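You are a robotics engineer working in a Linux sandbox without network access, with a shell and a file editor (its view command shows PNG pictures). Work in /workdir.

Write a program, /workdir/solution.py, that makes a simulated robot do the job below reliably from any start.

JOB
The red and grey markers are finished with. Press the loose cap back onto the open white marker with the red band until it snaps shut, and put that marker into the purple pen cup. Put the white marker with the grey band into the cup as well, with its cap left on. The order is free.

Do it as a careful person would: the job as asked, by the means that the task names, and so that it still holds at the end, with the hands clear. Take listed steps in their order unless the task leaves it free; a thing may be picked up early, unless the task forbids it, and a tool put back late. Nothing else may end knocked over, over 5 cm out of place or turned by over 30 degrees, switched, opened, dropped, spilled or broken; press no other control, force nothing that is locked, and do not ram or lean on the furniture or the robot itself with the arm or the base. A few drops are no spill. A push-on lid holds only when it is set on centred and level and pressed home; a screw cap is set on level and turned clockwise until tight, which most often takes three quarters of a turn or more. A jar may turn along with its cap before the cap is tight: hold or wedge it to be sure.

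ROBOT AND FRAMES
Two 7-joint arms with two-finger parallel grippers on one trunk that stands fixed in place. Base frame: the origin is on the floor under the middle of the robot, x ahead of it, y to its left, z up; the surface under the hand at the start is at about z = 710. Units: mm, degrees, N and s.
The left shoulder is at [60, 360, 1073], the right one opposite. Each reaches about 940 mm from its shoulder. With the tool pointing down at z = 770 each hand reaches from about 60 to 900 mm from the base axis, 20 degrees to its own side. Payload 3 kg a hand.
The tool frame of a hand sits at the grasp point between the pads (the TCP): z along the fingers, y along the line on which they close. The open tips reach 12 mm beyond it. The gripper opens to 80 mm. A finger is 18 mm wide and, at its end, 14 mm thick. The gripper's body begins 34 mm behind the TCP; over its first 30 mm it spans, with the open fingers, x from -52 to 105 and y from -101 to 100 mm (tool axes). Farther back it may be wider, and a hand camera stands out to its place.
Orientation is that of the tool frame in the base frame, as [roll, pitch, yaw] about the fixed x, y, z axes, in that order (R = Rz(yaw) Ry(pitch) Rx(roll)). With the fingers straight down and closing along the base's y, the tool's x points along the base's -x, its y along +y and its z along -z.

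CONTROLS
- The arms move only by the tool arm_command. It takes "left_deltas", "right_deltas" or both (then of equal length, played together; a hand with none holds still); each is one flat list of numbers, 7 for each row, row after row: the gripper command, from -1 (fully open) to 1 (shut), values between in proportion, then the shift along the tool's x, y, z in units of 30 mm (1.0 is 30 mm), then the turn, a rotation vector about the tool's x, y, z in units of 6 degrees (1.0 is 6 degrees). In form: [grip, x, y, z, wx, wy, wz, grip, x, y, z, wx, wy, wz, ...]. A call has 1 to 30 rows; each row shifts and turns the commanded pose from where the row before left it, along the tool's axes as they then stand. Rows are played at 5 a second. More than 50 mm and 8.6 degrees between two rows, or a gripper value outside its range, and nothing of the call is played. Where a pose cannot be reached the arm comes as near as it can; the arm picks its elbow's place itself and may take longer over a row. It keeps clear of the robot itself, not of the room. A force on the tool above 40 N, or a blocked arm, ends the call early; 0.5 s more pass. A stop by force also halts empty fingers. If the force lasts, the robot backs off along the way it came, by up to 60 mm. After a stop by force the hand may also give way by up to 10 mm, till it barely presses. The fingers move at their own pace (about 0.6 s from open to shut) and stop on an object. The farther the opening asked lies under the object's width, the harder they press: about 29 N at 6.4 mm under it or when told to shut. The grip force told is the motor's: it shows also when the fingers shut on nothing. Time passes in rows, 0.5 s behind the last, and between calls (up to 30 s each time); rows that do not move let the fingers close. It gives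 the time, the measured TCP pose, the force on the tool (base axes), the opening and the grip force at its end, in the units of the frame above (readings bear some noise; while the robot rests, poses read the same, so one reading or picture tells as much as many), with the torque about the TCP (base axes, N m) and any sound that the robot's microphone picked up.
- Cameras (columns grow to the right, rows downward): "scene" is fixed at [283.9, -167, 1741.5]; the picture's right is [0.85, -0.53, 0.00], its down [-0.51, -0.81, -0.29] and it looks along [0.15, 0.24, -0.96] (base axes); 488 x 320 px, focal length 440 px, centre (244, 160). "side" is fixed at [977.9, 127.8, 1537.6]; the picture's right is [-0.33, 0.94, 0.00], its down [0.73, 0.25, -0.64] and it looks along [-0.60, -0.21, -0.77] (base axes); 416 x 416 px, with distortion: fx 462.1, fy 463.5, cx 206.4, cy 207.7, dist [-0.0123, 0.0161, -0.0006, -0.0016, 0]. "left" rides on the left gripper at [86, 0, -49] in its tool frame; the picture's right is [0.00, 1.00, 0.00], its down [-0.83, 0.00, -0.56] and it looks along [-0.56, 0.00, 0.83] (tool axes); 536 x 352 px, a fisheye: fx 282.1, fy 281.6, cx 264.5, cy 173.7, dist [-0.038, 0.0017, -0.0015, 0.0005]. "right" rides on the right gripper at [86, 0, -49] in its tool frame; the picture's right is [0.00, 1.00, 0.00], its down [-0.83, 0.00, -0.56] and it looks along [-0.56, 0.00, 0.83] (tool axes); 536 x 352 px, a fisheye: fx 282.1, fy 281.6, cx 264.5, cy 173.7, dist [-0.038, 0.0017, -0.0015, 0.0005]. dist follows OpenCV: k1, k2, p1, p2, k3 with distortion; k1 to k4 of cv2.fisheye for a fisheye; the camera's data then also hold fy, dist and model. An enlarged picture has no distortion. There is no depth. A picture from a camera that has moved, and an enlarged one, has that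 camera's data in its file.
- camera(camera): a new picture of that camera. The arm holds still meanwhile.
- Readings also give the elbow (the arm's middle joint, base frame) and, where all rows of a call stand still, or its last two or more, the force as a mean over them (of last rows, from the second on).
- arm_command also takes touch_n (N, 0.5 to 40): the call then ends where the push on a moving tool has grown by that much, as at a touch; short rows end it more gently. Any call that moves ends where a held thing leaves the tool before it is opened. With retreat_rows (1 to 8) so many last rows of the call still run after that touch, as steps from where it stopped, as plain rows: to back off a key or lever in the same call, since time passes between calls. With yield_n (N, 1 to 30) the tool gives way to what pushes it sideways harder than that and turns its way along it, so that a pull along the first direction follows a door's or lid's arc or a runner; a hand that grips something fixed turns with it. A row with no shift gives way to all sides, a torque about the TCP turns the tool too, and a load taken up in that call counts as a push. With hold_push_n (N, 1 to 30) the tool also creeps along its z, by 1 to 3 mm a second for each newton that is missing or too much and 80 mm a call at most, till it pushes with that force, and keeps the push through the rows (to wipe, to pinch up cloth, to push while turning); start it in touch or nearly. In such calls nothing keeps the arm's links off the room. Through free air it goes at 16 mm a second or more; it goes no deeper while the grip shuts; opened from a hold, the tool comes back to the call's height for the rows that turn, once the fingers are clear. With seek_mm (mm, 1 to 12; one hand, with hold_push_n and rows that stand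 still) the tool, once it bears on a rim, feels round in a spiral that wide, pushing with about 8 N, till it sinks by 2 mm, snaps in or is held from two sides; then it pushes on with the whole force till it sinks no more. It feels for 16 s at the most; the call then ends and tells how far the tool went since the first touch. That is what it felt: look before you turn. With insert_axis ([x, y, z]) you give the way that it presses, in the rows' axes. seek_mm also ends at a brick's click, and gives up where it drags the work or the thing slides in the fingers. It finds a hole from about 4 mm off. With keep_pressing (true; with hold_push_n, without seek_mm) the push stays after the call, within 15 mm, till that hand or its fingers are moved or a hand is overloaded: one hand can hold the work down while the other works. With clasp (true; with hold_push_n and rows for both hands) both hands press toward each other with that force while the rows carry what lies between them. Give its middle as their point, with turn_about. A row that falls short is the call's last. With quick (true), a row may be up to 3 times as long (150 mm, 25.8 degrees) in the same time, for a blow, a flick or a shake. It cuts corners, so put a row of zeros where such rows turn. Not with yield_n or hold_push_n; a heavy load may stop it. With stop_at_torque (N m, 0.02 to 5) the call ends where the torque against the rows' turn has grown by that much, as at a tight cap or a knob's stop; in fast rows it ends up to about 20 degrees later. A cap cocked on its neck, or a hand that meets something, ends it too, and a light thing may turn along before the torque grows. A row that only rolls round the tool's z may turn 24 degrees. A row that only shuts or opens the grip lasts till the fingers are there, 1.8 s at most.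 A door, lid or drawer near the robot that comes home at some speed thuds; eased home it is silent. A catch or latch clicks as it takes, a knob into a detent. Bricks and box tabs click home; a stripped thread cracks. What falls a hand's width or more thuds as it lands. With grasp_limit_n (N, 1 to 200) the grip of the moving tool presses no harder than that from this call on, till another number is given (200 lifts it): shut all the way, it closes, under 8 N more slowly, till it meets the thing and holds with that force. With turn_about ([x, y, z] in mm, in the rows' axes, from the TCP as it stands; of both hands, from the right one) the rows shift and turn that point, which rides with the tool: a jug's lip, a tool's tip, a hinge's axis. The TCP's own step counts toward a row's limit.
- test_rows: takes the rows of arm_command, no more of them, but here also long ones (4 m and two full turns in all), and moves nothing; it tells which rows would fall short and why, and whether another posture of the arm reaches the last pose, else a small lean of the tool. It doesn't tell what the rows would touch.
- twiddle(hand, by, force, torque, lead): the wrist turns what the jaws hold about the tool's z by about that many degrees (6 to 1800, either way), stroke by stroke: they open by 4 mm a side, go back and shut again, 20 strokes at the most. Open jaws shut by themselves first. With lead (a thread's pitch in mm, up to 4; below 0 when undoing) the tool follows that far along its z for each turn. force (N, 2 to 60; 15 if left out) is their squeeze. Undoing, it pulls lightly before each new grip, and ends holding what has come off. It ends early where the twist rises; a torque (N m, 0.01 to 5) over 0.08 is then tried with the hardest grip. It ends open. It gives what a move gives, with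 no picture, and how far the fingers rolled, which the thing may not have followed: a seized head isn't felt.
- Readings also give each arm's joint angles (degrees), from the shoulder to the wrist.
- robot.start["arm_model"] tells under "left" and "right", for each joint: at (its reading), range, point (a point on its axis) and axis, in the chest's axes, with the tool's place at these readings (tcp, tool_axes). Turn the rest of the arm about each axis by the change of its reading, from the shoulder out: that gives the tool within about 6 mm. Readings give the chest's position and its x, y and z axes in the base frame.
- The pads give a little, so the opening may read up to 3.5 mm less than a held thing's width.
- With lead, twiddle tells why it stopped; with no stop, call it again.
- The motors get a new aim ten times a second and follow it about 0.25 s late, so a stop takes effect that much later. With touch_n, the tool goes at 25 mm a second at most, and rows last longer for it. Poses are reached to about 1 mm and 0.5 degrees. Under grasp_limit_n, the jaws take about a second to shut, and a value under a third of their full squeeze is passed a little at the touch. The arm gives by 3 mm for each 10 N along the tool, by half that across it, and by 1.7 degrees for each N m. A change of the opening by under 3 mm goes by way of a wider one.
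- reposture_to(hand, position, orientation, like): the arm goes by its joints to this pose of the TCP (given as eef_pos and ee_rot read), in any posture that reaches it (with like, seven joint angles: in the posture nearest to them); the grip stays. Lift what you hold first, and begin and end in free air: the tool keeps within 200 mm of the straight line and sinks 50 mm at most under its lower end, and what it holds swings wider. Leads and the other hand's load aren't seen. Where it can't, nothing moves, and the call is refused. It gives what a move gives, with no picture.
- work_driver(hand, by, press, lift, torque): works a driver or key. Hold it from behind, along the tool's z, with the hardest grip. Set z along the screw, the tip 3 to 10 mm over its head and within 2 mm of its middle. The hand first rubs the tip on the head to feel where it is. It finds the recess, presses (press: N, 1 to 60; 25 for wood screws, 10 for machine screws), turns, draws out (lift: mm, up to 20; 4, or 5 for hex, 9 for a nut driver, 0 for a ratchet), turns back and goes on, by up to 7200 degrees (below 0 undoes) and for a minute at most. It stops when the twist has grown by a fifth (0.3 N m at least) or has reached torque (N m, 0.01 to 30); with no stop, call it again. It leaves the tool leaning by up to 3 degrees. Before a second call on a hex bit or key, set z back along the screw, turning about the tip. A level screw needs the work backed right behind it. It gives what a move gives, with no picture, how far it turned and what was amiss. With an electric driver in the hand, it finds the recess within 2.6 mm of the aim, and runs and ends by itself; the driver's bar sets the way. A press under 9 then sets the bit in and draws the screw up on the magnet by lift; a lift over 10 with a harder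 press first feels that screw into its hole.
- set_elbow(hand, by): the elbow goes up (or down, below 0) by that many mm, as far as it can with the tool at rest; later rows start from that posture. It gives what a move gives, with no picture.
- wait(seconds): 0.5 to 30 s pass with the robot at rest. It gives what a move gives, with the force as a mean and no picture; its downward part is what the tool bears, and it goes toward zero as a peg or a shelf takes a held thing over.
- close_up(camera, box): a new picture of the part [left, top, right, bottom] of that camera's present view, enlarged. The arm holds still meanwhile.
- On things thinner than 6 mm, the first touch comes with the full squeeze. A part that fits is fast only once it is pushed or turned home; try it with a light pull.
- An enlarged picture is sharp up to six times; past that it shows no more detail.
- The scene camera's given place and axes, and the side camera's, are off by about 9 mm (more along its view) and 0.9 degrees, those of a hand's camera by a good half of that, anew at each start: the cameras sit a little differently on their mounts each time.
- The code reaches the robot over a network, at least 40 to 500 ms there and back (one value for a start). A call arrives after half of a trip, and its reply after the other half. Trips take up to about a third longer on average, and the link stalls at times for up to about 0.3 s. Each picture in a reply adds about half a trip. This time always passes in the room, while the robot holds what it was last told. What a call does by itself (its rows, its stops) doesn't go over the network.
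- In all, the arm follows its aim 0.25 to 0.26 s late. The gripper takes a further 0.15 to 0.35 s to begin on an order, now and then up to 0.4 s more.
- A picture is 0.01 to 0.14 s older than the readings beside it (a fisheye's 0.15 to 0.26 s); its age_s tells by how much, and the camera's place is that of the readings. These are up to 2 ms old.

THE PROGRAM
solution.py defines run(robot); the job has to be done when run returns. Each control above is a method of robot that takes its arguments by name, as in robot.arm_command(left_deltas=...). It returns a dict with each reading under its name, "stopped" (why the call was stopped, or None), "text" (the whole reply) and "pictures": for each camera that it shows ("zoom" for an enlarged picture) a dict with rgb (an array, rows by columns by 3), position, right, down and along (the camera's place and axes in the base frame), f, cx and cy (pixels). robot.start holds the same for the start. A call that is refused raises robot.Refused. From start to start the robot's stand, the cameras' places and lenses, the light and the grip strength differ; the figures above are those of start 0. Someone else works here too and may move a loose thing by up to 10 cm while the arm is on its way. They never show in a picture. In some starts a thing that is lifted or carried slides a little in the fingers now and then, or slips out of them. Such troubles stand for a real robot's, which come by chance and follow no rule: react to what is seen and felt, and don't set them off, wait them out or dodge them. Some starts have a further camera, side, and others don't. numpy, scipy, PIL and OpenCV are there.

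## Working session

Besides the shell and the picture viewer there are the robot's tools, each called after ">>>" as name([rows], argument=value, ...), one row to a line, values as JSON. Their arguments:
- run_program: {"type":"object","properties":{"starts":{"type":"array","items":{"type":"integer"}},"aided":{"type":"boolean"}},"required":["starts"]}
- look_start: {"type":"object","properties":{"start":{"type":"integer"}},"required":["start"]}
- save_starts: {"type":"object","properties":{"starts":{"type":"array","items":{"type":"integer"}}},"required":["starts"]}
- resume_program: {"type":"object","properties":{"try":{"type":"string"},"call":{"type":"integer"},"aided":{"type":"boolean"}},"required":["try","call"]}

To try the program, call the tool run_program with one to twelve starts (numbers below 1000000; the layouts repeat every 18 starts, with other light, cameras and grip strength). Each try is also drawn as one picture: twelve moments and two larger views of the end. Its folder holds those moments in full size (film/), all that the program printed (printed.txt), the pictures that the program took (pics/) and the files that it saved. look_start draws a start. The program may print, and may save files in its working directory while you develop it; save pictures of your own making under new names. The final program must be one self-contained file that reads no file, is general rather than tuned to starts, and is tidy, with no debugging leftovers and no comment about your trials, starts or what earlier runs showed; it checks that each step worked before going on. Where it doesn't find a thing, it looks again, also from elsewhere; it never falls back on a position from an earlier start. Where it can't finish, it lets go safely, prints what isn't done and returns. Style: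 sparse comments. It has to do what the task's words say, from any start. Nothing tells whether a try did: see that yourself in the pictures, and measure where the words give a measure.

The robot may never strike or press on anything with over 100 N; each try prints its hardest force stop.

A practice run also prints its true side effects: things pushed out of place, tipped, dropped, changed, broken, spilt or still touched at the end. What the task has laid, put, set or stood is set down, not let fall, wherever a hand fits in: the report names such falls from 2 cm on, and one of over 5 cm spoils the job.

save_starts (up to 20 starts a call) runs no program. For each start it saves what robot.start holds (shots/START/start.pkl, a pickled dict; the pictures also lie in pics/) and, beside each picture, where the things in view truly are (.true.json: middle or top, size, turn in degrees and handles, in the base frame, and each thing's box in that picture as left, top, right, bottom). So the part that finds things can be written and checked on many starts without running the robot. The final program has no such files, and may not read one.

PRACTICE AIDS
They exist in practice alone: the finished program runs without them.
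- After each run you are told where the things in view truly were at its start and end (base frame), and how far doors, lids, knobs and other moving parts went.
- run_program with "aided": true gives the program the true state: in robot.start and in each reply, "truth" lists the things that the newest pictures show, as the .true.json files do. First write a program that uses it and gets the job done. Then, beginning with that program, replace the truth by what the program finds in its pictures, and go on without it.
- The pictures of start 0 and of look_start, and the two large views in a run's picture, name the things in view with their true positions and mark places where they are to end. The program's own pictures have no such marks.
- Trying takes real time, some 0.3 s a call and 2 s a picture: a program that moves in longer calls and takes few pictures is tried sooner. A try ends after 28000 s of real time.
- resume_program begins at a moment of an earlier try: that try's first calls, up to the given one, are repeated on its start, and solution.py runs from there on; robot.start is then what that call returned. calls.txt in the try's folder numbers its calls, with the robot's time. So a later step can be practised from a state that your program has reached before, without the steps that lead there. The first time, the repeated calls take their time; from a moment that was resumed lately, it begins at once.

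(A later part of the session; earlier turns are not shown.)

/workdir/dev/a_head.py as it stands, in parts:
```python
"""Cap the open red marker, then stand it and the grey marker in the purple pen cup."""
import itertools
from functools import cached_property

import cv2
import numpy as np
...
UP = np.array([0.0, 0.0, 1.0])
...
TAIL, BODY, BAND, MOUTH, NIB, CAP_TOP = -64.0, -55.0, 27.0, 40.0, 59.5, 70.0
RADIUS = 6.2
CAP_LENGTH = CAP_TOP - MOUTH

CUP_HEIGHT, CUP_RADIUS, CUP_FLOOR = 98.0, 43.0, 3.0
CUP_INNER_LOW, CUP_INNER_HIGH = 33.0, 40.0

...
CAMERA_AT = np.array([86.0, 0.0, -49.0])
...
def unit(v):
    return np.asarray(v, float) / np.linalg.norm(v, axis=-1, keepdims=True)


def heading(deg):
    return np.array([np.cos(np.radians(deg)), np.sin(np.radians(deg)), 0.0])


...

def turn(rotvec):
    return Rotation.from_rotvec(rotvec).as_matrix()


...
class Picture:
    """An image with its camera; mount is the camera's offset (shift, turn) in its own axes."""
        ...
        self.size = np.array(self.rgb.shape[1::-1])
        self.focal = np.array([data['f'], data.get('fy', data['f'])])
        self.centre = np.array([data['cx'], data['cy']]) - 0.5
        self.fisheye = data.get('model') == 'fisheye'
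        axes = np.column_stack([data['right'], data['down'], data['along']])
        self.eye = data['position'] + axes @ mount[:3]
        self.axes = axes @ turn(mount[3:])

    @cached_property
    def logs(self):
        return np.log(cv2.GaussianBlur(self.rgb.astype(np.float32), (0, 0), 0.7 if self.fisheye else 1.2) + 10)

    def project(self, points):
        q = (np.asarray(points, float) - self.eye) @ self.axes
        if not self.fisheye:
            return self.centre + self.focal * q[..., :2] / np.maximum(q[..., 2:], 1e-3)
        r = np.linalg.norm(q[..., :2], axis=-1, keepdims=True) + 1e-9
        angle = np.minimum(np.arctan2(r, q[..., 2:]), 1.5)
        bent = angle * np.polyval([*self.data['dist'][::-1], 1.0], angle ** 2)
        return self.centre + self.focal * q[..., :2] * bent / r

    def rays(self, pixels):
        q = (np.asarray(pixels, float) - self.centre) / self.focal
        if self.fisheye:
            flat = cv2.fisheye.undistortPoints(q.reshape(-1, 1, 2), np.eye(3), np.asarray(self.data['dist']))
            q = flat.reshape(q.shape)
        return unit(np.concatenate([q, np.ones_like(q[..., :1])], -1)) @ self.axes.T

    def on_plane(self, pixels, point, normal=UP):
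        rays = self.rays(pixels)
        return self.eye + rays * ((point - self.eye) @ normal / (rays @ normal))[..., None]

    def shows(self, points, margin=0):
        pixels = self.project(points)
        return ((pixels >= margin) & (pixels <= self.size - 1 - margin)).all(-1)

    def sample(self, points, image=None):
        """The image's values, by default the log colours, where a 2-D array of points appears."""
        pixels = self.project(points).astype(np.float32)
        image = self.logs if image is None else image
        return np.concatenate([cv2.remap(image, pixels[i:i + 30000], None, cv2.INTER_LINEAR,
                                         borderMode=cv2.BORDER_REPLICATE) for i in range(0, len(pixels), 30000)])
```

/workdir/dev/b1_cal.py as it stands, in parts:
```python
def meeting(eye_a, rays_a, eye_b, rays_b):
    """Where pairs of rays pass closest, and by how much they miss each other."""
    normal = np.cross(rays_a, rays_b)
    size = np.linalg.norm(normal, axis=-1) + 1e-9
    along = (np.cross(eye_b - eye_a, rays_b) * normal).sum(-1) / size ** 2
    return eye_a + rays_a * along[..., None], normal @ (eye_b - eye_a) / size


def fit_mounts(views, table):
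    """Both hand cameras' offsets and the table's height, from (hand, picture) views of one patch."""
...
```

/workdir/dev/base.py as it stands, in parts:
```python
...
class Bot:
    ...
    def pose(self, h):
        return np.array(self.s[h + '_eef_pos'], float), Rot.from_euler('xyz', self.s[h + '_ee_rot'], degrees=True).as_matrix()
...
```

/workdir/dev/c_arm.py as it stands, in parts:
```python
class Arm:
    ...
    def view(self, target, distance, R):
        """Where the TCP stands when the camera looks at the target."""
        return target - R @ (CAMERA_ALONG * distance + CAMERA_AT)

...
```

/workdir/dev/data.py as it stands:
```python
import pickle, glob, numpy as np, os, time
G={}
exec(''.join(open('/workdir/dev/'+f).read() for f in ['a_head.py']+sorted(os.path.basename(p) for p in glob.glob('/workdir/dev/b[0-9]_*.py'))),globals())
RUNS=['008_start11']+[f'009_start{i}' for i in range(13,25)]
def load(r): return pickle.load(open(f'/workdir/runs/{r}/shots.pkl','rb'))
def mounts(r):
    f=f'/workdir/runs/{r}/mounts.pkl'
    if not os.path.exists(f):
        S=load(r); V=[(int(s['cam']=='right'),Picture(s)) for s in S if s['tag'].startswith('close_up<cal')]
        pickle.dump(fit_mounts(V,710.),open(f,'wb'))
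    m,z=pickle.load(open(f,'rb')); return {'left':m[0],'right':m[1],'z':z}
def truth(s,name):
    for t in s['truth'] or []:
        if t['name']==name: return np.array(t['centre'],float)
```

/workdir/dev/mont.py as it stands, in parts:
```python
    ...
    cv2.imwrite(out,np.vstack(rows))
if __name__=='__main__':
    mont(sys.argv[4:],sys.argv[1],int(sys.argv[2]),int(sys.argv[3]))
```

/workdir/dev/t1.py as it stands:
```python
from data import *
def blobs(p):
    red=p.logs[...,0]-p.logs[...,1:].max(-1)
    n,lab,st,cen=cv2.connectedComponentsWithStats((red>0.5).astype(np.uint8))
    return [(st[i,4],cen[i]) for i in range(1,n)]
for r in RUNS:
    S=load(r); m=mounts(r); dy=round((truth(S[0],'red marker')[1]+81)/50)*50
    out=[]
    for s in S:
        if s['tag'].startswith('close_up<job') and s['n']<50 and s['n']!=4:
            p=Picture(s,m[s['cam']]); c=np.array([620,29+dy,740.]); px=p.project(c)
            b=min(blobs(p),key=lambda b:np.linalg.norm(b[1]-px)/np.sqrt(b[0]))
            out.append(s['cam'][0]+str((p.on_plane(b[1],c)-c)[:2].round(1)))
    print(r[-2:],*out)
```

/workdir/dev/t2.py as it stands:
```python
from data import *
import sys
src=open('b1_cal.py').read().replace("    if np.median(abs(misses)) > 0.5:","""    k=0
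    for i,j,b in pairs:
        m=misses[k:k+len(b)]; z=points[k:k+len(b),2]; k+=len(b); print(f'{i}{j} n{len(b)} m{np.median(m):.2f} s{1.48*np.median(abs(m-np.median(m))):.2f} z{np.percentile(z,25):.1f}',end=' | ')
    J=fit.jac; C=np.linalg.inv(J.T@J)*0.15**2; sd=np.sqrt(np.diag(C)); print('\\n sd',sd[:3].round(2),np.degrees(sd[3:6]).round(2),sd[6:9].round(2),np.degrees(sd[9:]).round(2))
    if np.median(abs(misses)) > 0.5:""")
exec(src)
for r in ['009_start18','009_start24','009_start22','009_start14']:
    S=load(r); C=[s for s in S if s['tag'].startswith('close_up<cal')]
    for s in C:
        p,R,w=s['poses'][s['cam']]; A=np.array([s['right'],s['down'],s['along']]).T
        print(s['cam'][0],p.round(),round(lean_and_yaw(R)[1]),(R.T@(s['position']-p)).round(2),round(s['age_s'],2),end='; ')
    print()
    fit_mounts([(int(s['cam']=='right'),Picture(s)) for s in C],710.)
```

```bash
cd /workdir; d=$(ls -d runs/*_start18 | tail -1); echo $d; grep -v " wait \| close " $d/log.txt | sed 's/<run.*code//; s/<job<run//; s/arm_c //; s/ w80.0 F\[[^]]*\]//' | cut -c1-260
```

```text
runs/011_start18
1 4s park<job l [480, 520, 1000] w80.1 F[-1.1, 0.3, 0.5] j[-8, -12, -12, 143, -3, 49, -18]
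2 6s move<cal r [415, -95, 881] w80.1 F[-0.3, -0.4, -0.8] j[22, 3, 14, 148, 9, 30, 78]
6 12s move<cal r [500, -120, 816] w80.1 F[1.1, -0.5, 0.2] j[11, 38, 16, 105, 2, 77, 16]
10 19s move<cal r [430, -173, 881] w80.1 F[0.0, -0.1, 0.2] j[3, 0, 24, 151, -6, 33, -38]
14 24s move<cal r [437, -124, 847] w80.1 F[-0.5, 0.4, 0.2] j[9, 10, 24, 147, -54, 29, -59]
18 32s move<capv r [621, 31, 896] w80.1 F[0.2, -0.5, 0.3] j[23, 36, 14, 95, -10, 51, 40]
21 36s move<capv r [620, 27, 804] w80.1 F[-0.7, 0.3, 0.0] j[24, 44, 12, 95, -12, 42, 42]
24 39s move<capv r [619, 30, 768] w80.1 F[-0.6, -0.3, 0.3] j[26, 48, 10, 94, -13, 39, 43]
27 43s move<capv r [620, 29, 976] w80.1 F[1.1, 0.3, 0.4] j[22, 29, 15, 93, -9, 59, 40]
28 48s park<job r [481, -520, 1000] w80.1 F[0.9, -0.4, 0.4] j[-10, -11, -11, 142, -3, 49, -19]
29 53s move<cal l [411, -124, 892] w80.1 F[0.4, 0.6, -0.3] j[31, 27, 23, 110, -5, 52, 46]
33 59s move<cal l [460, -160, 844] w80.1 F[-0.7, 0.7, -0.2] j[40, 58, 23, 63, -21, 93, 2]
37 64s move<cal l [460, -86, 882] w80.1 F[-0.9, 0.5, 0.4] j[16, 30, 35, 113, -29, 48, -42]
41 69s move<cal l [441, -133, 866] w80.1 F[-0.2, 0.3, -0.2] j[23, 33, 35, 112, -55, 48, -67]
45 78s move<capv l [620, 30, 895] w80.1 F[0.2, -0.5, 0.3] j[16, 30, 16, 104, -11, 47, 38]
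48 81s move<capv l [619, 29, 805] w80.1 F[-0.2, 0.4, -0.3] j[17, 40, 15, 103, -15, 38, 40]
51 84s move<capv l [621, 29, 767] w80.1 F[-0.6, -0.9, -0.2] j[18, 45, 13, 101, -16, 36, 41]
54 89s move<capv l [619, 29, 976] w80.1 F[-0.5, -0.9, -0.5] j[14, 24, 18, 102, -9, 56, 36]
55 93s park<job l [478, 520, 996] w80.1 F[0.4, -0.4, 0.5] j[-14, -11, -7, 143, -2, 48, -20]
56 98s move<job r [622, -62, 900] w80.1 F[-0.5, 0.8, 0.6] j[12, 32, 2, 123, 121, 75, -159]
57 104s move<job l [622, 201, 986] w80.1 F[0.6, 0.2, -0.7] j[3, 19, -6, 130, 106, 82, -150]
58 105s move<job r [620, -5, 899] w80.1 F[0.9, 0.2, 0.3] j[16, 34, 5, 119, 126, 72, -161]
59 108s move<job l [622, 6, 983] w80.1 F[0.2, 0.7, -0.3] j[16, 23, 6, 122, 125, 66, -154]
60 109s move<job l [619, 7, 959] w80.1 F[0.4, -0.7, -0.3] j[15, 26, 6, 122, 125, 68, -156]
POSE [[0.0, 0.0, 0.0], [0.0, 0.0, -0.0], [0.0, -0.0, 0.0]] [[-0.0, 0.0, -0.0], [-0.0, -0.0, -0.0], [0.0, -0.0, 0.0]] [263.4, 297.1, 1322.1] [295.3, -286.5, 1288.2]
61 112s move<job l [621, 200, 985] w80.1 F[0.1, -0.9, 0.7] j[2, 19, -4, 130, 106, 82, -149]
62 114s move<job r [621, -202, 986] w80.1 F[-0.4, 1.5, 0.4] j[2, 18, -5, 130, 106, 82, -149]
63 119s park<job r [480, -520, 1000] w80.1 F[0.4, 0.2, -1.3] j[-15, -12, -6, 143, -2, 48, -20]
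64 125s park<job l [479, 521, 1001] w80.1 F[-0.2, 0.3, 0.2] j[-16, -12, -5, 143, -2, 48, -19]
65 130s move<job l [620, 60, 902] w80.1 F[0.1, -0.4, 0.3] j[8, 32, 6, 123, 120, 74, -160]
66 136s move<job r [620, -198, 984] w80.1 F[0.0, -0.5, -0.4] j[2, 18, -5, 130, 106, 82, -150]
67 137s move<job l [619, 7, 900] w80.1 F[0.2, 0.8, -0.8] j[12, 34, 9, 119, 125, 70, -161]
68 140s move<job r [620, -6, 984] w80.1 F[0.3, -0.2, -0.1] j[15, 23, 7, 123, 125, 66, -153]
69 141s move<job r [620, -8, 958] w80.1 F[-0.1, -0.4, -0.3] j[15, 26, 6, 122, 125, 68, -156]
POSE [[-0.0, 0.0, 0.0], [0.0, 0.0, -0.0], [-0.0, -0.0, -0.0]] [[0.01, 0.0, 0.0], [-0.0, 0.0, -0.0], [0.0, -0.0, 0.0]] [296.0, 297.2, 1291.6] [261.9, -297.7, 1319.1]
70 143s move<job r [620, -199, 985] w80.1 F[-1.2, -0.1, 0.4] j[1, 18, -4, 130, 106, 82, -150]
71 146s move<job l [622, 200, 984] w80.1 F[0.6, -1.3, -0.9] j[-1, 19, -1, 130, 105, 81, -150]
72 151s park<job l [478, 521, 1000] w80.1 F[0.4, -0.2, 0.4] j[-18, -12, -3, 143, 0, 48, -21]
73 157s park<job r [482, -522, 1002] w80.1 F[0.5, 0.3, 0.2] j[-15, -11, -6, 142, -1, 49, -20]
74 162s move<job r [619, -60, 898] w80.1 F[0.0, 0.4, -0.8] j[10, 33, 4, 123, 120, 75, -160]
75 168s move<job l [621, 200, 983] w80.1 F[-0.1, -0.3, -1.0] j[-7, 19, 5, 130, 104, 79, 30]
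76 170s move<job r [618, -7, 899] w80.1 F[-0.1, 0.5, -0.1] j[14, 34, 7, 119, 125, 71, -161]
77 172s move<job l [618, 5, 986] w80.1 F[0.3, -1.0, 0.5] j[6, 23, 16, 122, 123, 64, 25]
78 174s move<job l [621, 8, 958] w80.1 F[-0.1, 1.2, 0.0] j[6, 27, 15, 121, 123, 65, 22]
POSE [[0.0, -0.0, -0.0], [-0.0, -0.0, 0.0], [0.0, -0.0, -0.0]] [[-0.0, -0.0, -0.0], [0.0, 0.0, -0.0], [-0.0, -0.0, 0.0]] [272.5, 314.9, 1317.0] [295.6, -292.0, 1289.1]
79 176s move<job l [619, 199, 984] w80.1 F[0.0, 0.2, -0.5] j[-8, 19, 6, 130, 104, 80, 30]
80 179s move<job r [620, -202, 985] w80.1 F[0.0, 0.4, -0.7] j[0, 18, -3, 130, 106, 82, -150]
81 184s park<job r [479, -519, 1000] w80.1 F[-0.3, 0.1, 0.4] j[-17, -12, -4, 143, -1, 48, -20]
82 190s park<job l [480, 519, 1000] w80.1 F[0.7, 0.0, -0.2] j[-19, -12, -2, 143, 0, 49, -20]
83 192s repos job<_run_module_as_main l [480, 520, 1000] w80.1
time: 191.8
left_eef_pos: [480.2, 520.4, 1000.2]
left_ee_rot: [-180.0, 0.0, 180.0]
left_force: [0.5, 0.2, -0.3]
left_ft_torque: [0.01, -0.02, 0.01]
left_width: 80.1
left_gripper_force: 0.1
left_joint angles: [-3.7, -11.8, -17.1, 142.6, -4.6, 48.8, -17.4]
left_elbow: [72.5, 385.0, 1396.3]
right_eef_p [-3.7, -11.8, -17.1, 142.6, -4.6, 48.8, -17.4] ['stopped', 'text', 'time', 'left_eef_pos', 'left_ee_rot', 'left_force', 'left_ft_torque', 'left_width', 'left_gripper_force', 'left_joint angles', 'left_elbow', 'right_eef_pos', 'right_ee_rot', 'right
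84 192s test_ job<_run_module_as_main l [480, 520, 1000] w80.1 every row is in reach
dict_keys(['stopped', 'text', 'every row is in reach', 'truth', 'pictures'])
```

```bash
cd /workdir/dev; cat > t3.py <<'E'
from data import *
exec(open('t2.py').read().split("for r in [")[0])
S=load('011_start18'); C=[s for s in S if s['tag'].startswith('close_up<cal')]
def blobs(p):
    red=p.logs[...,0]-p.logs[...,1:].max(-1)
    n,lab,st,cen=cv2.connectedComponentsWithStats((red>0.5).astype(np.uint8))
    return [(st[i,4],cen[i]) for i in range(1,n)]
for a,b in zip(C[::2],C[1::2]):
    A,B=Picture(a),Picture(b)
    sift=cv2.SIFT_create(600); f=[sift.detectAndCompute(cv2.cvtColor(v.rgb,cv2.COLOR_RGB2GRAY),None) for v in (A,B)]
    m=cv2.BFMatcher(crossCheck=True).match(f[0][1],f[1][1]); both=np.array([[f[0][0][q.queryIdx].pt,f[1][0][q.trainIdx].pt] for q in m])
    print('dpos',(B.eye-A.eye).round(2),'dang',Rotation.from_matrix(B.axes@A.axes.T).as_rotvec(degrees=True).round(2),'ground',np.median(B.on_plane(both[:,1],UP*710)-A.on_plane(both[:,0],UP*710),0)[:2].round(2))
import io,contextlib
for k in (0,1):
    buf=io.StringIO()
    with contextlib.redirect_stdout(buf): m,z=fit_mounts([(int(s['cam']=='right'),Picture(s)) for s in C[k::2]],710.)
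    import re; ms=np.array([float(x) for x in re.findall(r' m(-?[\d.]+)',buf.getvalue())]); print('pair miss rms',np.sqrt((ms**2).mean()).round(2))
    print(k,m[:,:3].round(1).tolist(),np.degrees(m[:,3:]).round(2).tolist(),round(z,2))
    out=[]
    for s in S:
        if 'capv' in s['tag']:
            p=Picture(s,m[int(s['cam']=='right')]); c=np.array([620,29,740.]); px=p.project(c)
            b=min(blobs(p),key=lambda b:np.linalg.norm(b[1]-px)/np.sqrt(b[0]))
            out.append(s['cam'][0]+str((p.on_plane(b[1],c)-c)[:2].round(1)))
    print(*out)
E
python3 t3.py
```

```text
dpos [ 0.2 -0.1  0.1] dang [ 0.   -0.    0.01] ground [0.09 0.11]
dpos [0.  0.1 0.1] dang [-0.01 -0.02 -0.01] ground [0.09 0.03]
dpos [0. 0. 0.] dang [-0.01  0.01  0.  ] ground [0.05 0.11]
dpos [0. 0. 0.] dang [ 0.01  0.   -0.01] ground [0.06 0.13]
dpos [0. 0. 0.] dang [-0.01 -0.    0.  ] ground [-0.09  0.07]
dpos [0. 0. 0.] dang [-0.   -0.02  0.01] ground [0.17 0.33]
dpos [ 0.  -0.1  0. ] dang [0.01 0.01 0.02] ground [ 0.05 -0.1 ]
dpos [0. 0. 0.] dang [-0.01 -0.    0.02] ground [-0.19 -0.09]
pair miss rms 0.42
0 [[3.0, -0.1, 0.8], [-0.5, -1.9, -4.6]] [[-0.34, -0.79, 0.13], [0.3, 0.32, 0.41]] 709.58
r[-2.   1.3] r[-2.1  1.1] r[-2.5  1.3] l[-2.8  1.4] l[-3.9  2. ] l[-4.5  2.4]
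pair miss rms 0.46
1 [[2.5, -0.2, 0.3], [-0.3, -2.0, -4.8]] [[-0.37, -0.69, 0.24], [0.26, 0.26, 0.57]] 709.95
r[-2.   1.4] r[-2.1  1.2] r[-2.5  1.3] l[-2.9  1.4] l[-3.9  1.7] l[-4.4  2. ]
```

```bash
cd /workdir/dev; cat > t4.py <<'E'
from data import *
S=load('011_start18'); C=[s for s in S if s['tag'].startswith('close_up<cal')][1::2]
def axes(s): return np.column_stack([s['right'],s['down'],s['along']])
# zoom axes relative to the tool, from readings vs pictures
for s in C:
    p,R,w=s['poses'][s['cam']]; print(s['cam'][0],(R.T@(s['position']-p)-CAMERA_AT).round(2), 'right in tool',np.degrees(R.T@s['right']).round(2)[[0,2]], round(s['cx'],1),round(s['cy'],1),round(s['f'],1),s.get('fy'))
V=[Picture(s) for s in C]; H=[int(s['cam']=='right') for s in C]
sift=cv2.SIFT_create(1200,contrastThreshold=0.015); F=[sift.detectAndCompute(cv2.cvtColor(v.rgb,cv2.COLOR_RGB2GRAY),None) for v in V]
pairs=[]
for i,j in itertools.combinations(range(len(V)),2):
    found=cv2.BFMatcher().knnMatch(F[i][1],F[j][1],k=2)
    both=np.array([[F[i][0][m.queryIdx].pt,F[j][0][m.trainIdx].pt] for m,n in found if m.distance<0.7*n.distance])
    sh=V[i].on_plane(both[:,0],UP*710)-V[j].on_plane(both[:,1],UP*710); both=both[np.linalg.norm(sh-np.median(sh,0),axis=1)<4][::4]
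    pairs.append((i,j,both))
pickle.dump((C,H,pairs),open('/tmp/pairs.pkl','wb'))
def solve(mode,sp,sa,lens=False):
    n=len(V)
    def cams(x):
        out=[]
        for k,s in enumerate(C):
            d=dict(s); p,R,w=s['poses'][s['cam']]
            if mode=='eef': d['position']=p+R@CAMERA_AT
            if lens: d['f']=s['f']*(1+x[-4+H[k]]*0.01); d['fy']=d['f']*(1+x[-2+H[k]]*0.01)
            out.append(Picture(d,x[:12].reshape(2,6)[H[k]]*[5,5,5,.01,.01,.01]+x[12+6*k:18+6*k]*([sp]*3+[np.radians(sa)]*3)))
        return out
    def res(x):
        c=cams(x); return np.r_[np.concatenate([meeting(c[i].eye,c[i].rays(b[:,0]),c[j].eye,c[j].rays(b[:,1]))[1] for i,j,b in pairs])/0.3,x]
    o=least_squares(res,np.zeros(12+6*n+4),loss='soft_l1'); x=o.x
    c=cams(x); M=[meeting(c[i].eye,c[i].rays(b[:,0]),c[j].eye,c[j].rays(b[:,1])) for i,j,b in pairs]
    print(mode,sp,sa,lens,'cost',round(o.cost),'mad',np.median(abs(np.concatenate([m[1] for m in M]))).round(3),'z',np.percentile(np.concatenate([m[0][:,2] for m in M]),25).round(2),(x[:12].reshape(2,6)*[5,5,5,.573,.573,.573]).round(2).tolist(),x[-4:].round(2))
    e=x[12:-4].reshape(n,6)*([sp]*3+[sa]*3); print('  rms',np.sqrt((e**2).mean(0)).round(2))
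    return e
solve('pic',1e-3,1e-3); solve('pic',1e-3,1e-3,True); solve('eef',1e-3,1e-3); solve('pic',.5,1e-3); solve('pic',1e-3,.2); print(solve('pic',.5,.15).round(2))
E
python3 t4.py
```

```text
r [ 0.29 -0.12 -0.17] right in tool [0.07 0.12] 269.1 269.5 430.0 None
r [0.26 0.54 0.04] right in tool [-0.05  0.07] 272.5 273.1 431.2 None
r [-0.3   0.11 -0.28] right in tool [ 0.   -0.03] 270.3 269.5 428.7 None
r [-0.54 -0.3  -0.23] right in tool [ 0.06 -0.04] 272.5 269.4 428.4 None
l [ 0.97 -0.26  0.6 ] right in tool [0.07 0.06] 270.3 271.9 425.4 None
l [ 0.05 -0.73  0.42] right in tool [-0.03  0.03] 265.4 269.5 430.0 None
l [-0.64 -0.84  0.24] right in tool [ 0.04 -0.04] 266.7 267.2 434.7 None
l [-0.95  0.    0.02] right in tool [ 0.01 -0.11] 275.0 269.4 427.7 None
pic 0.001 0.001 False cost 1258 mad 0.101 z 710.71 [[0.8, 0.78, -0.35, -0.11, -0.26, 0.05], [-0.65, -2.67, -5.19, 0.07, 0.35, 0.35]] [0. 0. 0. 0.]
  rms [0.   0.   0.   0.09 0.08 0.  ]
pic 0.001 0.001 True cost 1238 mad 0.099 z 710.75 [[0.75, 0.17, -2.2, -0.25, -0.25, 0.06], [-0.6, -2.74, -4.85, 0.04, 0.34, 0.35]] [1.07 0.14 0.11 0.06]
  rms [0.   0.   0.   0.09 0.08 0.  ]
eef 0.001 0.001 False cost 644 mad 0.088 z 710.0 [[0.85, 0.77, 1.37, -0.14, -0.39, 0.11], [-0.42, -2.39, -4.03, 0.14, 0.27, 0.39]] [0. 0. 0. 0.]
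  rms [0.   0.   0.   0.   0.01 0.  ]
pic 0.5 0.001 False cost 368 mad 0.021 z 708.39 [[0.43, -0.06, 160.8, -0.18, -0.24, -0.14], [-0.19, -1.71, 146.39, 0.13, 0.38, 0.14]] [0. 0. 0. 0.]
  rms [ 0.87  0.33 16.52  0.    0.    0.  ]
pic 0.001 0.2 False cost 528 mad 0.068 z 709.41 [[0.18, 0.42, 2.71, -0.12, -0.23, -0.12], [-1.08, -3.05, -2.24, 0.11, 0.5, 0.19]] [0. 0. 0. 0.]
  rms [0.   0.   0.   0.1  0.11 0.06]
pic 0.5 0.15 False cost 366 mad 0.021 z 708.33 [[0.34, -0.03, 157.67, -0.15, -0.2, -0.18], [-0.31, -1.77, 143.45, 0.12, 0.44, 0.1]] [0. 0. 0. 0.]
  rms [ 0.81  0.3  16.16  0.02  0.03  0.03]
[[-4.000e-02 -2.200e-01  2.512e+01  1.000e-02 -0.000e+00 -0.000e+00]
 [-8.200e-01 -7.000e-02 -1.317e+01  1.000e-02 -0.000e+00 -5.000e-02]
 [ 4.200e-01 -1.800e-01  2.475e+01  3.000e-02  1.000e-02  4.000e-02]
 [ 1.500e-01  7.800e-01 -1.030e+00 -5.000e-02  2.000e-02  1.000e-02]
 [-1.400e-01 -9.000e-02  1.783e+01  2.000e-02 -2.000e-02  2.000e-02]
 [ 8.200e-01  8.000e-02 -1.314e+01 -3.000e-02  2.000e-02 -2.000e-02]
 [ 2.100e-01  1.000e-02  1.342e+01  1.000e-02  4.000e-02  2.000e-02]
 [-1.920e+00  1.000e-02 -1.030e+00 -1.000e-02 -5.000e-02 -3.000e-02]]
```

```bash
cd /workdir/dev; cat > t5.py <<'E'
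from data import *
C,H,pairs=pickle.load(open('/tmp/pairs.pkl','rb')); n=len(C)
def solve(w,sp,sa):
    def cams(x):
        out=[]
        for k,s in enumerate(C):
            d=dict(s); p,R,_=s['poses'][s['cam']]
            d['position']=(p+R@CAMERA_AT)*w+(1-w)*np.array(s['position'])
            out.append(Picture(d,x[:12].reshape(2,6)[H[k]]*[5,5,5,.01,.01,.01]+x[12+6*k:18+6*k]*([sp]*3+[np.radians(sa)]*3)))
        return out
    def res(x):
        c=cams(x); r=[]
        for i,j,b in pairs:
            P,m=meeting(c[i].eye,c[i].rays(b[:,0]),c[j].eye,c[j].rays(b[:,1])); r.append(m*500/(np.linalg.norm(P-c[i].eye,axis=1)+np.linalg.norm(P-c[j].eye,axis=1)))
        r=np.concatenate(r)/0.1
        return np.r_[np.sign(r)*np.sqrt(np.log1p(r*r)),x]
    o=least_squares(res,np.zeros(12+6*n),max_nfev=30); x=o.x
    c=cams(x); M=[meeting(c[i].eye,c[i].rays(b[:,0]),c[j].eye,c[j].rays(b[:,1])) for i,j,b in pairs]
    e=x[12:].reshape(n,6)*([sp]*3+[sa]*3)
    print(w,sp,sa,'cost',round(o.cost,1),'mad',np.median(abs(np.concatenate([m[1] for m in M]))).round(3),'z',np.percentile(np.concatenate([m[0][:,2] for m in M]),[25,50]).round(2),(x[:12].reshape(2,6)*[5,5,5,.573,.573,.573]).round(2).tolist(),'rms',np.sqrt((e**2).mean(0)).round(2))
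for w in (0,.5,.75,1,1.25): solve(w,.3,.03)
E
python3 t5.py
```

```text
0 0.3 0.03 cost 1266.3 mad 0.055 z [710.07 710.23] [[0.33, 0.43, 1.4, -0.21, -0.23, -0.17], [-1.01, -2.76, -3.68, 0.12, 0.44, 0.12]] rms [0.33 0.26 0.11 0.01 0.01 0.02]
0.5 0.3 0.03 cost 1260.3 mad 0.055 z [710.08 710.25] [[0.28, 0.46, 1.5, -0.21, -0.24, -0.16], [-1.06, -2.62, -3.8, 0.12, 0.43, 0.13]] rms [0.18 0.13 0.09 0.01 0.01 0.02]
0.75 0.3 0.03 cost 1258.9 mad 0.055 z [710.09 710.25] [[0.26, 0.47, 1.55, -0.21, -0.24, -0.16], [-1.08, -2.55, -3.86, 0.12, 0.43, 0.13]] rms [0.12 0.08 0.09 0.01 0.01 0.02]
1 0.3 0.03 cost 1258.5 mad 0.055 z [710.1  710.26] [[0.23, 0.48, 1.6, -0.21, -0.24, -0.16], [-1.11, -2.48, -3.92, 0.12, 0.43, 0.13]] rms [0.1  0.04 0.1  0.01 0.01 0.02]
1.25 0.3 0.03 cost 1259.2 mad 0.055 z [710.1  710.27] [[0.21, 0.49, 1.64, -0.21, -0.24, -0.16], [-1.13, -2.41, -3.98, 0.12, 0.43, 0.14]] rms [0.13 0.08 0.11 0.01 0.01 0.02]
```

```bash
cd /workdir/dev; cat > b1_cal.py <<'E'


def meeting(eye_a, rays_a, eye_b, rays_b):
    """Where pairs of rays pass closest, and by how much they miss each other."""
    normal = np.cross(rays_a, rays_b)
    size = np.linalg.norm(normal, axis=-1) + 1e-9
    along = (np.cross(eye_b - eye_a, rays_b) * normal).sum(-1) / size ** 2
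    return eye_a + rays_a * along[..., None], normal @ (eye_b - eye_a) / size


def fit_mounts(views, table):
    """Both hand cameras' offsets and the table's height, from (hand, picture) views of one patch."""
    sift = cv2.SIFT_create(1200, contrastThreshold=0.015)
    features = [sift.detectAndCompute(cv2.cvtColor(view.rgb, cv2.COLOR_RGB2GRAY), None) for _, view in views]
    pairs = []
    for i, j in itertools.combinations(range(len(views)), 2):
        if min(len(features[i][0]), len(features[j][0])) < 20:
            continue
        found = cv2.BFMatcher().knnMatch(features[i][1], features[j][1], k=2)
        both = np.array([[features[i][0][m.queryIdx].pt, features[j][0][m.trainIdx].pt]
                         for m, second in found if m.distance < 0.72 * second.distance])
        if len(both) > 15:
            shift = views[i][1].on_plane(both[:, 0], UP * table) - views[j][1].on_plane(both[:, 1], UP * table)
            both = both[np.linalg.norm(shift - np.median(shift, axis=0), axis=1) < 5.0]
        if len(both) > 15:
            pairs.append((i, j, both[::len(both) // 150 + 1]))
    if len(pairs) <= len(views):
        return None
    spread = np.array([5.0, 5.0, 5.0, 0.01, 0.01, 0.01])
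    jitter = np.array([0.15, 0.15, 0.15, 3e-4, 3e-4, 3e-4])

    def crossings(x):
        x = x.reshape(-1, 6)
        cameras = [Picture(view.data, x[hand] * spread + x[2 + k] * jitter) for k, (hand, view) in enumerate(views)]
        points, misses = [], []
        for i, j, both in pairs:
            a, b = cameras[i], cameras[j]
            met, miss = meeting(a.eye, a.rays(both[:, 0]), b.eye, b.rays(both[:, 1]))
            points.append(met)
            misses.append(miss / (np.linalg.norm(met - a.eye, axis=1) + np.linalg.norm(met - b.eye, axis=1)) / 2e-4)
        return np.concatenate(points), np.concatenate(misses)

    def residuals(x):
        misses = crossings(x)[1]
        return np.r_[misses / (1 + misses ** 2) ** 0.25, x]

    x = least_squares(residuals, np.zeros(6 * len(views) + 12), max_nfev=20).x
    points, misses = crossings(x)
    if np.median(abs(misses)) > 3.0:
        return None
    return x[:12].reshape(2, 6) * spread, np.percentile(points[abs(misses) < 3.0, 2], 25)
E
python3 - <<'E'
s=open('data.py').read()
s=s.replace("def load(r): return pickle.load(open(f'/workdir/runs/{r}/shots.pkl','rb'))","""def load(r):
    S=pickle.load(open(f'/workdir/runs/{r}/shots.pkl','rb'))
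    for s in S:
        if s['cam'] in s['poses']: p,R,_=s['poses'][s['cam']]; s['position']=p+R@CAMERA_AT
    return S""")
open('data.py','w').write(s)
E
rm -f ../runs/*/mounts.pkl; python3 - <<'E'
from data import *
for r in RUNS:
    t=time.time(); m=mounts(r); print(r[-2:],m['left'][:3].round(1),np.degrees(m['left'][3:]).round(2),m['right'][:3].round(1),np.degrees(m['right'][3:]).round(2),round(m['z'],2),round(time.time()-t,1))
E
python3 t1.py
```

```text
11 [-2.  -1.2  5.5] [0.34 0.05 0.2 ] [-3.2 -3.5  1.2] [-0.2  -0.51  0.1 ] 709.81 7.7
13 [ 1.7  1.3 -3.3] [-0.17 -0.05  0.58] [ 3.7  1.5 -1.7] [ 0.08  0.13 -0.08] 710.04 6.7
14 [ 4.1  3.6 -1.8] [-0.2  -0.04  0.05] [-2.5 -1.2  0.2] [ 0.08 -0.27 -0.01] 711.07 8.1
15 [-1.8  1.6  3.9] [-0.17  0.48  0.57] [ 1.  -4.2 -4.6] [-0.34 -0.2   0.15] 709.7 7.0
16 [-3.1 -1.2  6.8] [-0.33 -0.21  0.03] [ 0.5  4.6 -3.3] [-0.17 -0.1   0.56] 710.87 6.1
17 [ 4.5  0.  -2.7] [-0.05 -0.08  0.67] [ 0.1  2.5 -1.4] [ 0.33 -0.37  0.44] 710.14 4.7
18 [0.1 0.4 2.9] [-0.24 -0.2  -0.17] [-1.  -2.7 -2.9] [0.12 0.41 0.06] 709.71 3.8
19 [  0.4  -0.1 -10.7] [ 0.22 -0.19  0.09] [ 2.3 -0.3  1. ] [-0.3  -0.07  0.02] 710.17 5.1
20 [-2.  -4.7  2.3] [-0.29 -0.46 -0.15] [-0.3 -3.6 -0. ] [-0.19 -0.17  0.34] 710.04 4.2
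21 [-0.7 -3.8  2.7] [ 0.33 -0.35  0.34] [-3.5 -6.  -1.8] [-0.09 -0.24  0.23] 709.49 4.6
22 [ 1.3 -0.7 16.8] [0.77 0.27 0.37] [ 3.9 -6.7 -0.3] [-0.22 -0.09 -0.09] 708.73 3.2
23 [ 1.3  3.4 -2.8] [0.01 0.13 0.24] [ 2.4 -3.7  5.7] [-0.03  0.35  0.33] 709.99 3.5
24 [ 2.   2.7 -5.2] [-0.38  0.01  0.27] [-2.6 -0.7  0.8] [ 0.01 -0.39 -0.03] 709.62 3.0
11 r[-0.9  0.3] l[-2.3  1.3] l[-3.   1.2]
13 r[-1.   0.6] l[-2.1  1.4] l[-2.4  1.2]
14 r[0.  1.4] l[-1.   1.2] l[-1.1  1.5]
15 r[-1.7  1. ] l[-2.4  1.5] l[-3.5  0.9]
16 r[-0.2  1.3] l[-1.8  0.7] l[-1.9  0.5]
17 r[-1.1  0.8] l[-2.4  1.4] l[-3.2  1. ]
18 r[-1.7 -0.1] l[-2.2  1.6] l[-3.9  0.4]
19 r[-1.   1.4] l[-2.3  1.6] l[-2.8  1.1]
20 r[-2.4  1.7] l[-2.2  1.9] l[-3.3  1.1]
21 r[-1.7 -0.2] l[-2.9  0.7] l[-4.1  0.4]
22 r[-2.1  0.8] l[-2.9  1.9] l[-4.8  1. ]
23 r[-1.1  1.5] l[-2.   1.3] l[-2.4  1.5]
24 r[-1.9 -0.2] l[-2.7  1.6] l[-3.9  1. ]
```

```bash
cd /workdir/dev; cat > b2_rod.py <<'E'


class Rod(NamedTuple):
    """The 'open' or capped 'red' marker, the 'grey' one or the 'cap'; axis points to the nib or cap top."""
    kind: str
    at: np.ndarray
    axis: np.ndarray
    score: float = 0.0

    def point(self, mark):
        return self.at + np.multiply.outer(mark, self.axis)

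    @property
    def middle(self):
        return self.point(MIDDLE[self.kind])

    @property
    def ends(self):
        return self.point(SPAN[self.kind])

    def carried(self, p, R):
        return self._replace(at=p + R @ self.at, axis=R @ self.axis)


def redness(logs):
    return logs[..., 0] - logs[..., 1:].max(-1)


def soft(x, half):
    return x / (abs(x) + half)


def traits(picture, kind, at, axis):
    """How strongly the outline, the ends, the coloured part and the white show at each pose."""
    first, last = SPAN[kind]
    sight = picture.eye - at - axis * MIDDLE[kind]
    facing = (unit(sight) * axis).sum(1, keepdims=True)
    near = unit(unit(sight) - axis * facing)
    across = np.cross(axis, near)
    gap = max(1.2, 1.1 * np.median(np.linalg.norm(sight, axis=1)) / picture.focal[0])

    def look(marks, side=0.0, lift=RADIUS):
        line = (at + across * side + near * lift)[:, None]
        return picture.sample(line + axis[:, None] * np.asarray(marks, float)[:, None])

    def step(a, b):
        return soft(np.linalg.norm(a - b, axis=-1), 0.2)

    def end(mark, sign):
        lift = -np.sign(facing * sign) * (RADIUS - 1)
        return step(look([mark + sign * gap, mark + sign * 2 * gap], lift=lift).mean(1),
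                    look([mark - sign * gap, mark - sign * 2 * gap], lift=lift).mean(1))

    marks = np.linspace(max(first, BODY) + 2, (MOUTH if kind == 'open' else last) - 2, 8 if kind == 'cap' else 24)
    sides = []
    for sign in (-1, 1):
        inner, outer = (look(marks, sign * (RADIUS + d), 0.0).reshape(len(at), -1, 4, 3).mean(2) for d in (-gap, gap))
        sides.append(step(inner, outer).mean(1))
    outline = (sides[0] + sides[1]) / 4 + np.sqrt(sides[0] * sides[1]) / 2
    ends = end(first, -1) if kind == 'open' else (end(first, -1) + end(last, 1)) / 2

    def tint(logs):
        return np.ptp(logs - picture.neutral, axis=-1)

    if kind == 'cap':
        stain = np.mean([tint(look(marks[:6], side, 5.0)).mean(1) for side in (-2.5, 2.5)], 0)
        ring = [(np.cos(a), np.sin(a)) for a in np.radians(np.arange(0, 360, 60))]
        inner, outer = (np.mean([np.clip(redness(look([CAP_TOP - 1], r * c, r * s)[:, 0]), 0, 0.8) for c, s in ring], 0)
                        for r in (3.0, 8.5))
        colour = np.where(facing[:, 0] > 0.1, inner - outer, 0.0) / 0.8
    else:
        stain = tint(look(marks[(marks < BAND - 4) | (marks > MOUTH + 4)])).mean(1)
        band, before, after = (np.mean([look(part, side, 5.0) for side in (-2.5, 2.5)], 0) for part in (
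            np.linspace(BAND + 1, MOUTH - 1, 6), BAND - np.array([1.0, 3, 5]), MOUTH + np.array([1.0, 3, 5])))
        if kind == 'grey':
            darker = [(flank.mean(1) - band.mean(1)).mean(1) for flank in (before, after)]
            colour = soft((np.minimum(*darker) + np.mean(darker, 0)) / 2, 0.2)
            stain = stain + np.ptp(band.mean(1) - (before + after).mean(1) / 2, axis=1)
        else:
            band, before, after = (np.clip(redness(part), 0, 0.9).mean(1) for part in (band, before, after))
            colour = (band - (before + after) / 2) / 0.9
    return outline, ends, colour, stain


def likeness(pictures, kind, at, axis):
    total = 0.0
    for picture in pictures:
        outline, ends, colour, stain = traits(picture, kind, at, axis)
        total = total + outline + 0.3 * ends + 0.6 * colour - 1.5 * np.maximum(stain - 0.1, 0)
    return total / len(pictures)


def refine(pictures, rod, normal, shift, angle):
    """The best pose within about shift mm and angle degrees of the rod, in the plane with that normal."""
    pivot = MIDDLE[rod.kind]
    along = rod.axis if abs(rod.axis @ normal) < 0.5 else heading(0)
    aside = np.cross(normal, along)
    while True:
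        count = int(np.clip(shift / 1.5, 2, 10))
        turns = np.linspace(-angle, angle, 2 * int(np.clip(np.ceil(angle / 2), 0, 5)) + 1)
        a, b, c = (g.reshape(-1, 1) for g in np.meshgrid(*[np.linspace(-shift, shift, 2 * count + 1)] * 2, turns))
        axis = Rotation.from_rotvec(c * normal, degrees=True).apply(rod.axis)
        at = rod.middle + a * along + b * aside - axis * pivot
        scores = likeness(pictures, rod.kind, at, axis)
        best = np.argmax(scores)
        rod = Rod(rod.kind, at[best], axis[best], scores[best])
        if shift < 0.6:
            return rod
        shift, angle = shift / count, angle / 2.2


def red_spots(picture):
    """Pixel centres and areas of the strongly red patches."""
    _, _, stats, centres = cv2.connectedComponentsWithStats((redness(picture.logs) > 0.45).astype(np.uint8))
    return centres[1:], stats[1:, cv2.CC_STAT_AREA]


def guesses(picture, kind, table):
    """Poses worth scoring: beside straight edges for the grey marker, around red patches otherwise."""
    level = UP * (table + RADIUS)
    poses = []
    if kind == 'grey':
        grey = picture.logs.mean(2)
        grey = np.clip((grey - np.median(grey)) * 130 + 128, 0, 255).astype(np.uint8)
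        lines = cv2.createLineSegmentDetector().detect(grey)[0]
        for a, b in picture.on_plane(lines.reshape(-1, 2, 2), level) if lines is not None else []:
            if 25 < np.linalg.norm(b - a) < 150:
                for axis in (unit(b - a), unit(a - b)):
                    poses += [((a + b) / 2 + np.cross(UP, axis) * side - axis * mark, axis)
                              for side in (-RADIUS, RADIUS) for mark in np.arange(TAIL + 10, CAP_TOP - 10, 3)]
        return poses
    for pixel, area in zip(*red_spots(picture)):
        spot = picture.on_plane(pixel, level + UP * (0 if kind == 'cap' else 4))
        if 12 < area * (np.linalg.norm(spot - picture.eye) / picture.focal[0]) ** 2 < 450:
            mark = CAP_TOP - 1 if kind == 'cap' else (BAND + MOUTH) / 2
            poses += [(spot * [1, 1, 0] + level - heading(a) * mark, heading(a)) for a in range(0, 360, 4)]
            if kind == 'cap':
                poses.append((picture.on_plane(pixel, UP * (table + CAP_LENGTH - 1)) - UP * mark, UP))
    return poses


def find_rods(picture, kind, table):
    """The likeliest places of such a thing on the table, best first."""
    poses = np.reshape(guesses(picture, kind, table), (-1, 2, 3))
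    middles = poses[:, 0] + poses[:, 1] * MIDDLE[kind]
    wanted = picture.shows(middles, 5) & within_reach(middles)
    poses, middles, rods = poses[wanted], middles[wanted], []
    scores = likeness([picture], kind, poses[:, 0], poses[:, 1]) if len(poses) else np.zeros(0)
    while len(rods) < 6 and len(poses) and scores.max() > 0.1:
        best = np.argmax(scores)
        axis = poses[best, 1]
        rods.append(refine([picture], Rod(kind, *poses[best]), UP, 3.0, 0.0 if axis[2] else 4.0))
        scores[(np.linalg.norm(middles - middles[best], axis=1) < 12) & (poses[:, 1] @ axis > 0.8)] = 0
    return sorted(rods, key=lambda rod: -rod.score)
E
python3 - <<'E'
s=open('a_head.py').read()
s=s.replace("from functools import cached_property\n","from functools import cached_property\nfrom typing import NamedTuple\n")
s=s.replace("CAP_LENGTH = CAP_TOP - MOUTH\n","""CAP_LENGTH = CAP_TOP - MOUTH
SPAN = {'open': (TAIL, -TAIL), 'red': (TAIL, CAP_TOP), 'grey': (TAIL, CAP_TOP), 'cap': (MOUTH, CAP_TOP)}
MIDDLE = {'open': 0.0, 'red': 0.0, 'grey': 0.0, 'cap': (MOUTH + CAP_TOP) / 2}
""")
s=s.replace("    def project(self, points):","""    @cached_property
    def neutral(self):
        return np.median(self.logs.reshape(-1, 3), axis=0)

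    def project(self, points):""")
s=s.replace("def turn(rotvec):","""def within_reach(points):
    return (points[..., 0] > 150) & (np.hypot(points[..., 0] - 60, abs(points[..., 1]) - 200) < 860)


def turn(rotvec):""")
open('a_head.py','w').write(s)
E
cat > t6.py <<'E'
from data import *
import sys
def true(kind,dy):
    if kind=='open': return Rod(kind,np.array([681,-81+dy,716.2]),heading(17.3))
    if kind=='grey': return Rod(kind,np.array([330,16+dy,716.2]),heading(-89))
    return Rod(kind,np.array([619,30+dy,670.]),UP)
def rep(p,kind,T):
    t=time.time(); rods=find_rods(p,kind,710.)
    ok=[r for r in rods if np.linalg.norm(r.middle-T.middle)<10 and r.axis@T.axis>0.9]; no=[r for r in rods if not any(r is o for o in ok)]
    f=lambda r: ' '.join(f'{v[0]:.2f}'[1:] if 0<=v[0]<1 else f'{v[0]:.1f}' for v in traits(p,kind,r.at[None],r.axis[None]))
    s=f'{kind[:1]} '
    if ok: r=ok[0]; s+=f'{r.score:.2f} ({f(r)}) e{np.linalg.norm(r.middle-T.middle):.1f}'
    else: s+='MISS'
    if no: s+=f' /{no[0].score:.2f}'+(f'({f(no[0])}){no[0].middle[:2].round().astype(int)}' if not ok or no[0].score>ok[0].score-0.15 else '')
    return s
if __name__=='__main__':
  for r in RUNS:
    S=load(r); m=mounts(r); dy=round((truth(S[0],'red marker')[1]+81)/50)*50
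    p=Picture(S[0],m['right']); t=time.time()
    print(r[-2:],*[rep(p,k,true(k,dy)) for k in ('open','cap','grey')],'| zoom',rep(Picture(S[1],m['right']),'grey',true('grey',dy)),round(time.time()-t))
E
python3 t6.py
```

```text
11 o 1.40 (.72 .80 .74 .02) e0.6 /0.90 c 1.27 (.70 .42 .79 .12) e0.8 /1.15(.55 .43 .80 .11)[ 703 -119] g 1.08 (.76 .70 .39 .18) e0.8 /1.08(.70 .64 .50 .17)[495  -4] | zoom g 1.29 (.80 .74 .47 .11) e0.8 /1.16(.82 .73 .20 .09)[330 -43] 5
13 o 1.34 (.71 .73 .69 .09) e0.8 /0.90 c 1.00 (.55 .35 .57 .03) e1.2 /1.10(.47 .49 .81 .04)[ 701 -115] g 1.12 (.64 .70 .45 .04) e1.4 /1.12(.66 .78 .41 .11)[471  11] | zoom g 1.35 (.79 .76 .55 .04) e1.2 /1.08 4
14 o 1.36 (.72 .77 .69 .08) e0.7 /1.10 c 1.12 (.61 .40 .65 .04) e1.2 /1.22(.53 .45 .92 .03)[ 703 -164] g 1.15 (.66 .69 .46 .03) e3.0 /1.15(.65 .78 .45 .10)[472 -39] | zoom g 1.32 (.80 .73 .49 .05) e2.4 /1.08 2
15 o 1.45 (.77 .78 .75 .10) e1.8 /0.97 c 1.24 (.64 .41 .79 .03) e0.5 /1.26(.57 .48 .91 .10)[ 702 -117] g 1.16 (.67 .73 .46 .06) e2.3 /1.20(.69 .78 .47 .10)[501  -2] | zoom g 1.30 (.78 .72 .51 .07) e1.6 /1.07 3
16 o 1.42 (.77 .80 .68 .08) e0.8 /1.13 c 1.07 (.54 .42 .68 .04) e1.0 /1.25(.52 .45 .99 .04)[ 703 -164] g 1.18 (.69 .73 .44 .03) e1.6 /1.19(.67 .82 .46 .10)[472 -39] | zoom g 1.28 (.80 .72 .44 .05) e1.0 /1.09 3
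17 o 1.34 (.71 .72 .68 .08) e0.8 /1.16 c 0.98 (.52 .22 .65 .04) e1.5 /1.26(.56 .47 .92 .04)[ 702 -165] g 1.14 (.66 .68 .46 .03) e1.4 /1.13(.64 .60 .52 .10)[497 -54] | zoom g 1.33 (.81 .70 .52 .05) e1.4 /1.06 3
18 o 1.34 (.71 .73 .68 .07) e1.1 /0.92 c 1.20 (.60 .53 .74 .02) e1.2 /1.26(.58 .60 .84 .08)[702 -71] g 1.16 (.68 .68 .45 .04) e0.8 /1.14(.75 .53 .39 .10)[496  47] | zoom g 1.28 (.78 .61 .52 .08) e0.0 /1.10 2
19 o 1.36 (.74 .80 .69 .12) e1.7 /0.88 c 1.10 (.52 .41 .76 .09) e0.9 /1.01(.59 .44 .74 .20)[ 702 -118] g 1.20 (.70 .71 .48 .06) e3.2 /1.16(.69 .69 .51 .13)[497  -3] | zoom g 1.36 (.80 .75 .56 .05) e2.4 /1.07 3
20 o 1.42 (.77 .73 .72 .09) e4.0 /1.11 c 1.19 (.57 .50 .79 .04) e1.6 /1.21(.52 .43 .93 .04)[ 699 -162] g 1.11 (.65 .72 .41 .03) e4.1 /1.21(.61 .75 .62 .09)[451  -7] | zoom g 1.26 (.79 .72 .44 .05) e2.6 /1.07 3
21 o 1.19 (.64 .56 .63 .04) e3.0 /0.91 c 1.09 (.54 .51 .66 .02) e1.6 /1.24(.54 .55 .90 .08)[701 -71] g 1.13 (.65 .61 .50 .03) e1.8 /1.15(.65 .60 .53 .08)[497  45] | zoom g 1.29 (.78 .61 .55 .04) e0.3 /1.08 2
22 o 1.32 (.74 .76 .58 .05) e1.9 /0.88 c 1.20 (.70 .51 .57 .05) e1.3 /1.18(.53 .41 .87 .06)[ 700 -117] g MISS /1.15(.69 .61 .46 .10)[498  -4] | zoom g 1.31 (.79 .75 .48 .07) e1.4 /1.08 2
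23 o 1.41 (.74 .77 .73 .09) e1.1 /1.08 c 1.22 (.58 .41 .86 .04) e0.6 /1.23(.60 .50 .80 .05)[ 702 -164] g 1.21 (.71 .70 .49 .03) e2.9 /1.18(.68 .52 .57 .08)[495 -51] | zoom g 1.33 (.80 .69 .53 .05) e2.2 /1.10 3
24 o 1.35 (.73 .71 .68 .06) e1.2 /0.90 c 1.19 (.61 .47 .72 .02) e1.5 /1.33(.59 .62 .92 .09)[702 -70] g 1.12 (.65 .64 .46 .04) e1.2 /1.16(.75 .49 .43 .10)[496  47] | zoom g 1.26 (.77 .58 .53 .06) e0.8 /1.07 2
```

```bash
cd /workdir/dev; cat > t7.py <<'E'
from data import *
from t6 import true
def strip(p,r,k=2.5):
    s=np.arange(-75,80,1/k); t=np.arange(-16,16,1/k); v=np.cross(UP,r.axis)
    im=p.sample(r.at+s[None,:,None]*r.axis+t[:,None,None]*v+UP*3,p.rgb.astype(np.float32)); im=np.clip(im*200/np.percentile(im,95),0,255).astype(np.uint8)[...,::-1].copy()
    for m in (BAND,MOUTH): x=int((m+75)*k); im[:6,x]=(0,0,255)
    cv2.putText(im,f'{r.score:.2f}',(2,12),0,0.45,(0,255,255),1); return im
if __name__=='__main__':
  rows=[]
  for r in ['008_start11','009_start14','009_start20','009_start22','009_start24']:
    S=load(r); m=mounts(r)
    for s in (S[0],S[5] if r!='009_start22' else S[1]):
        p=Picture(s,m[s['cam']]); R=find_rods(p,'grey',710.)[:4]
        rows.append(np.hstack([strip(p,x) for x in (R+R[:1]*4)[:4]]))
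  cv2.imwrite('/workdir/v/a.png',np.vstack(rows))
E
python3 t7.py
```

```text
(no output)
```

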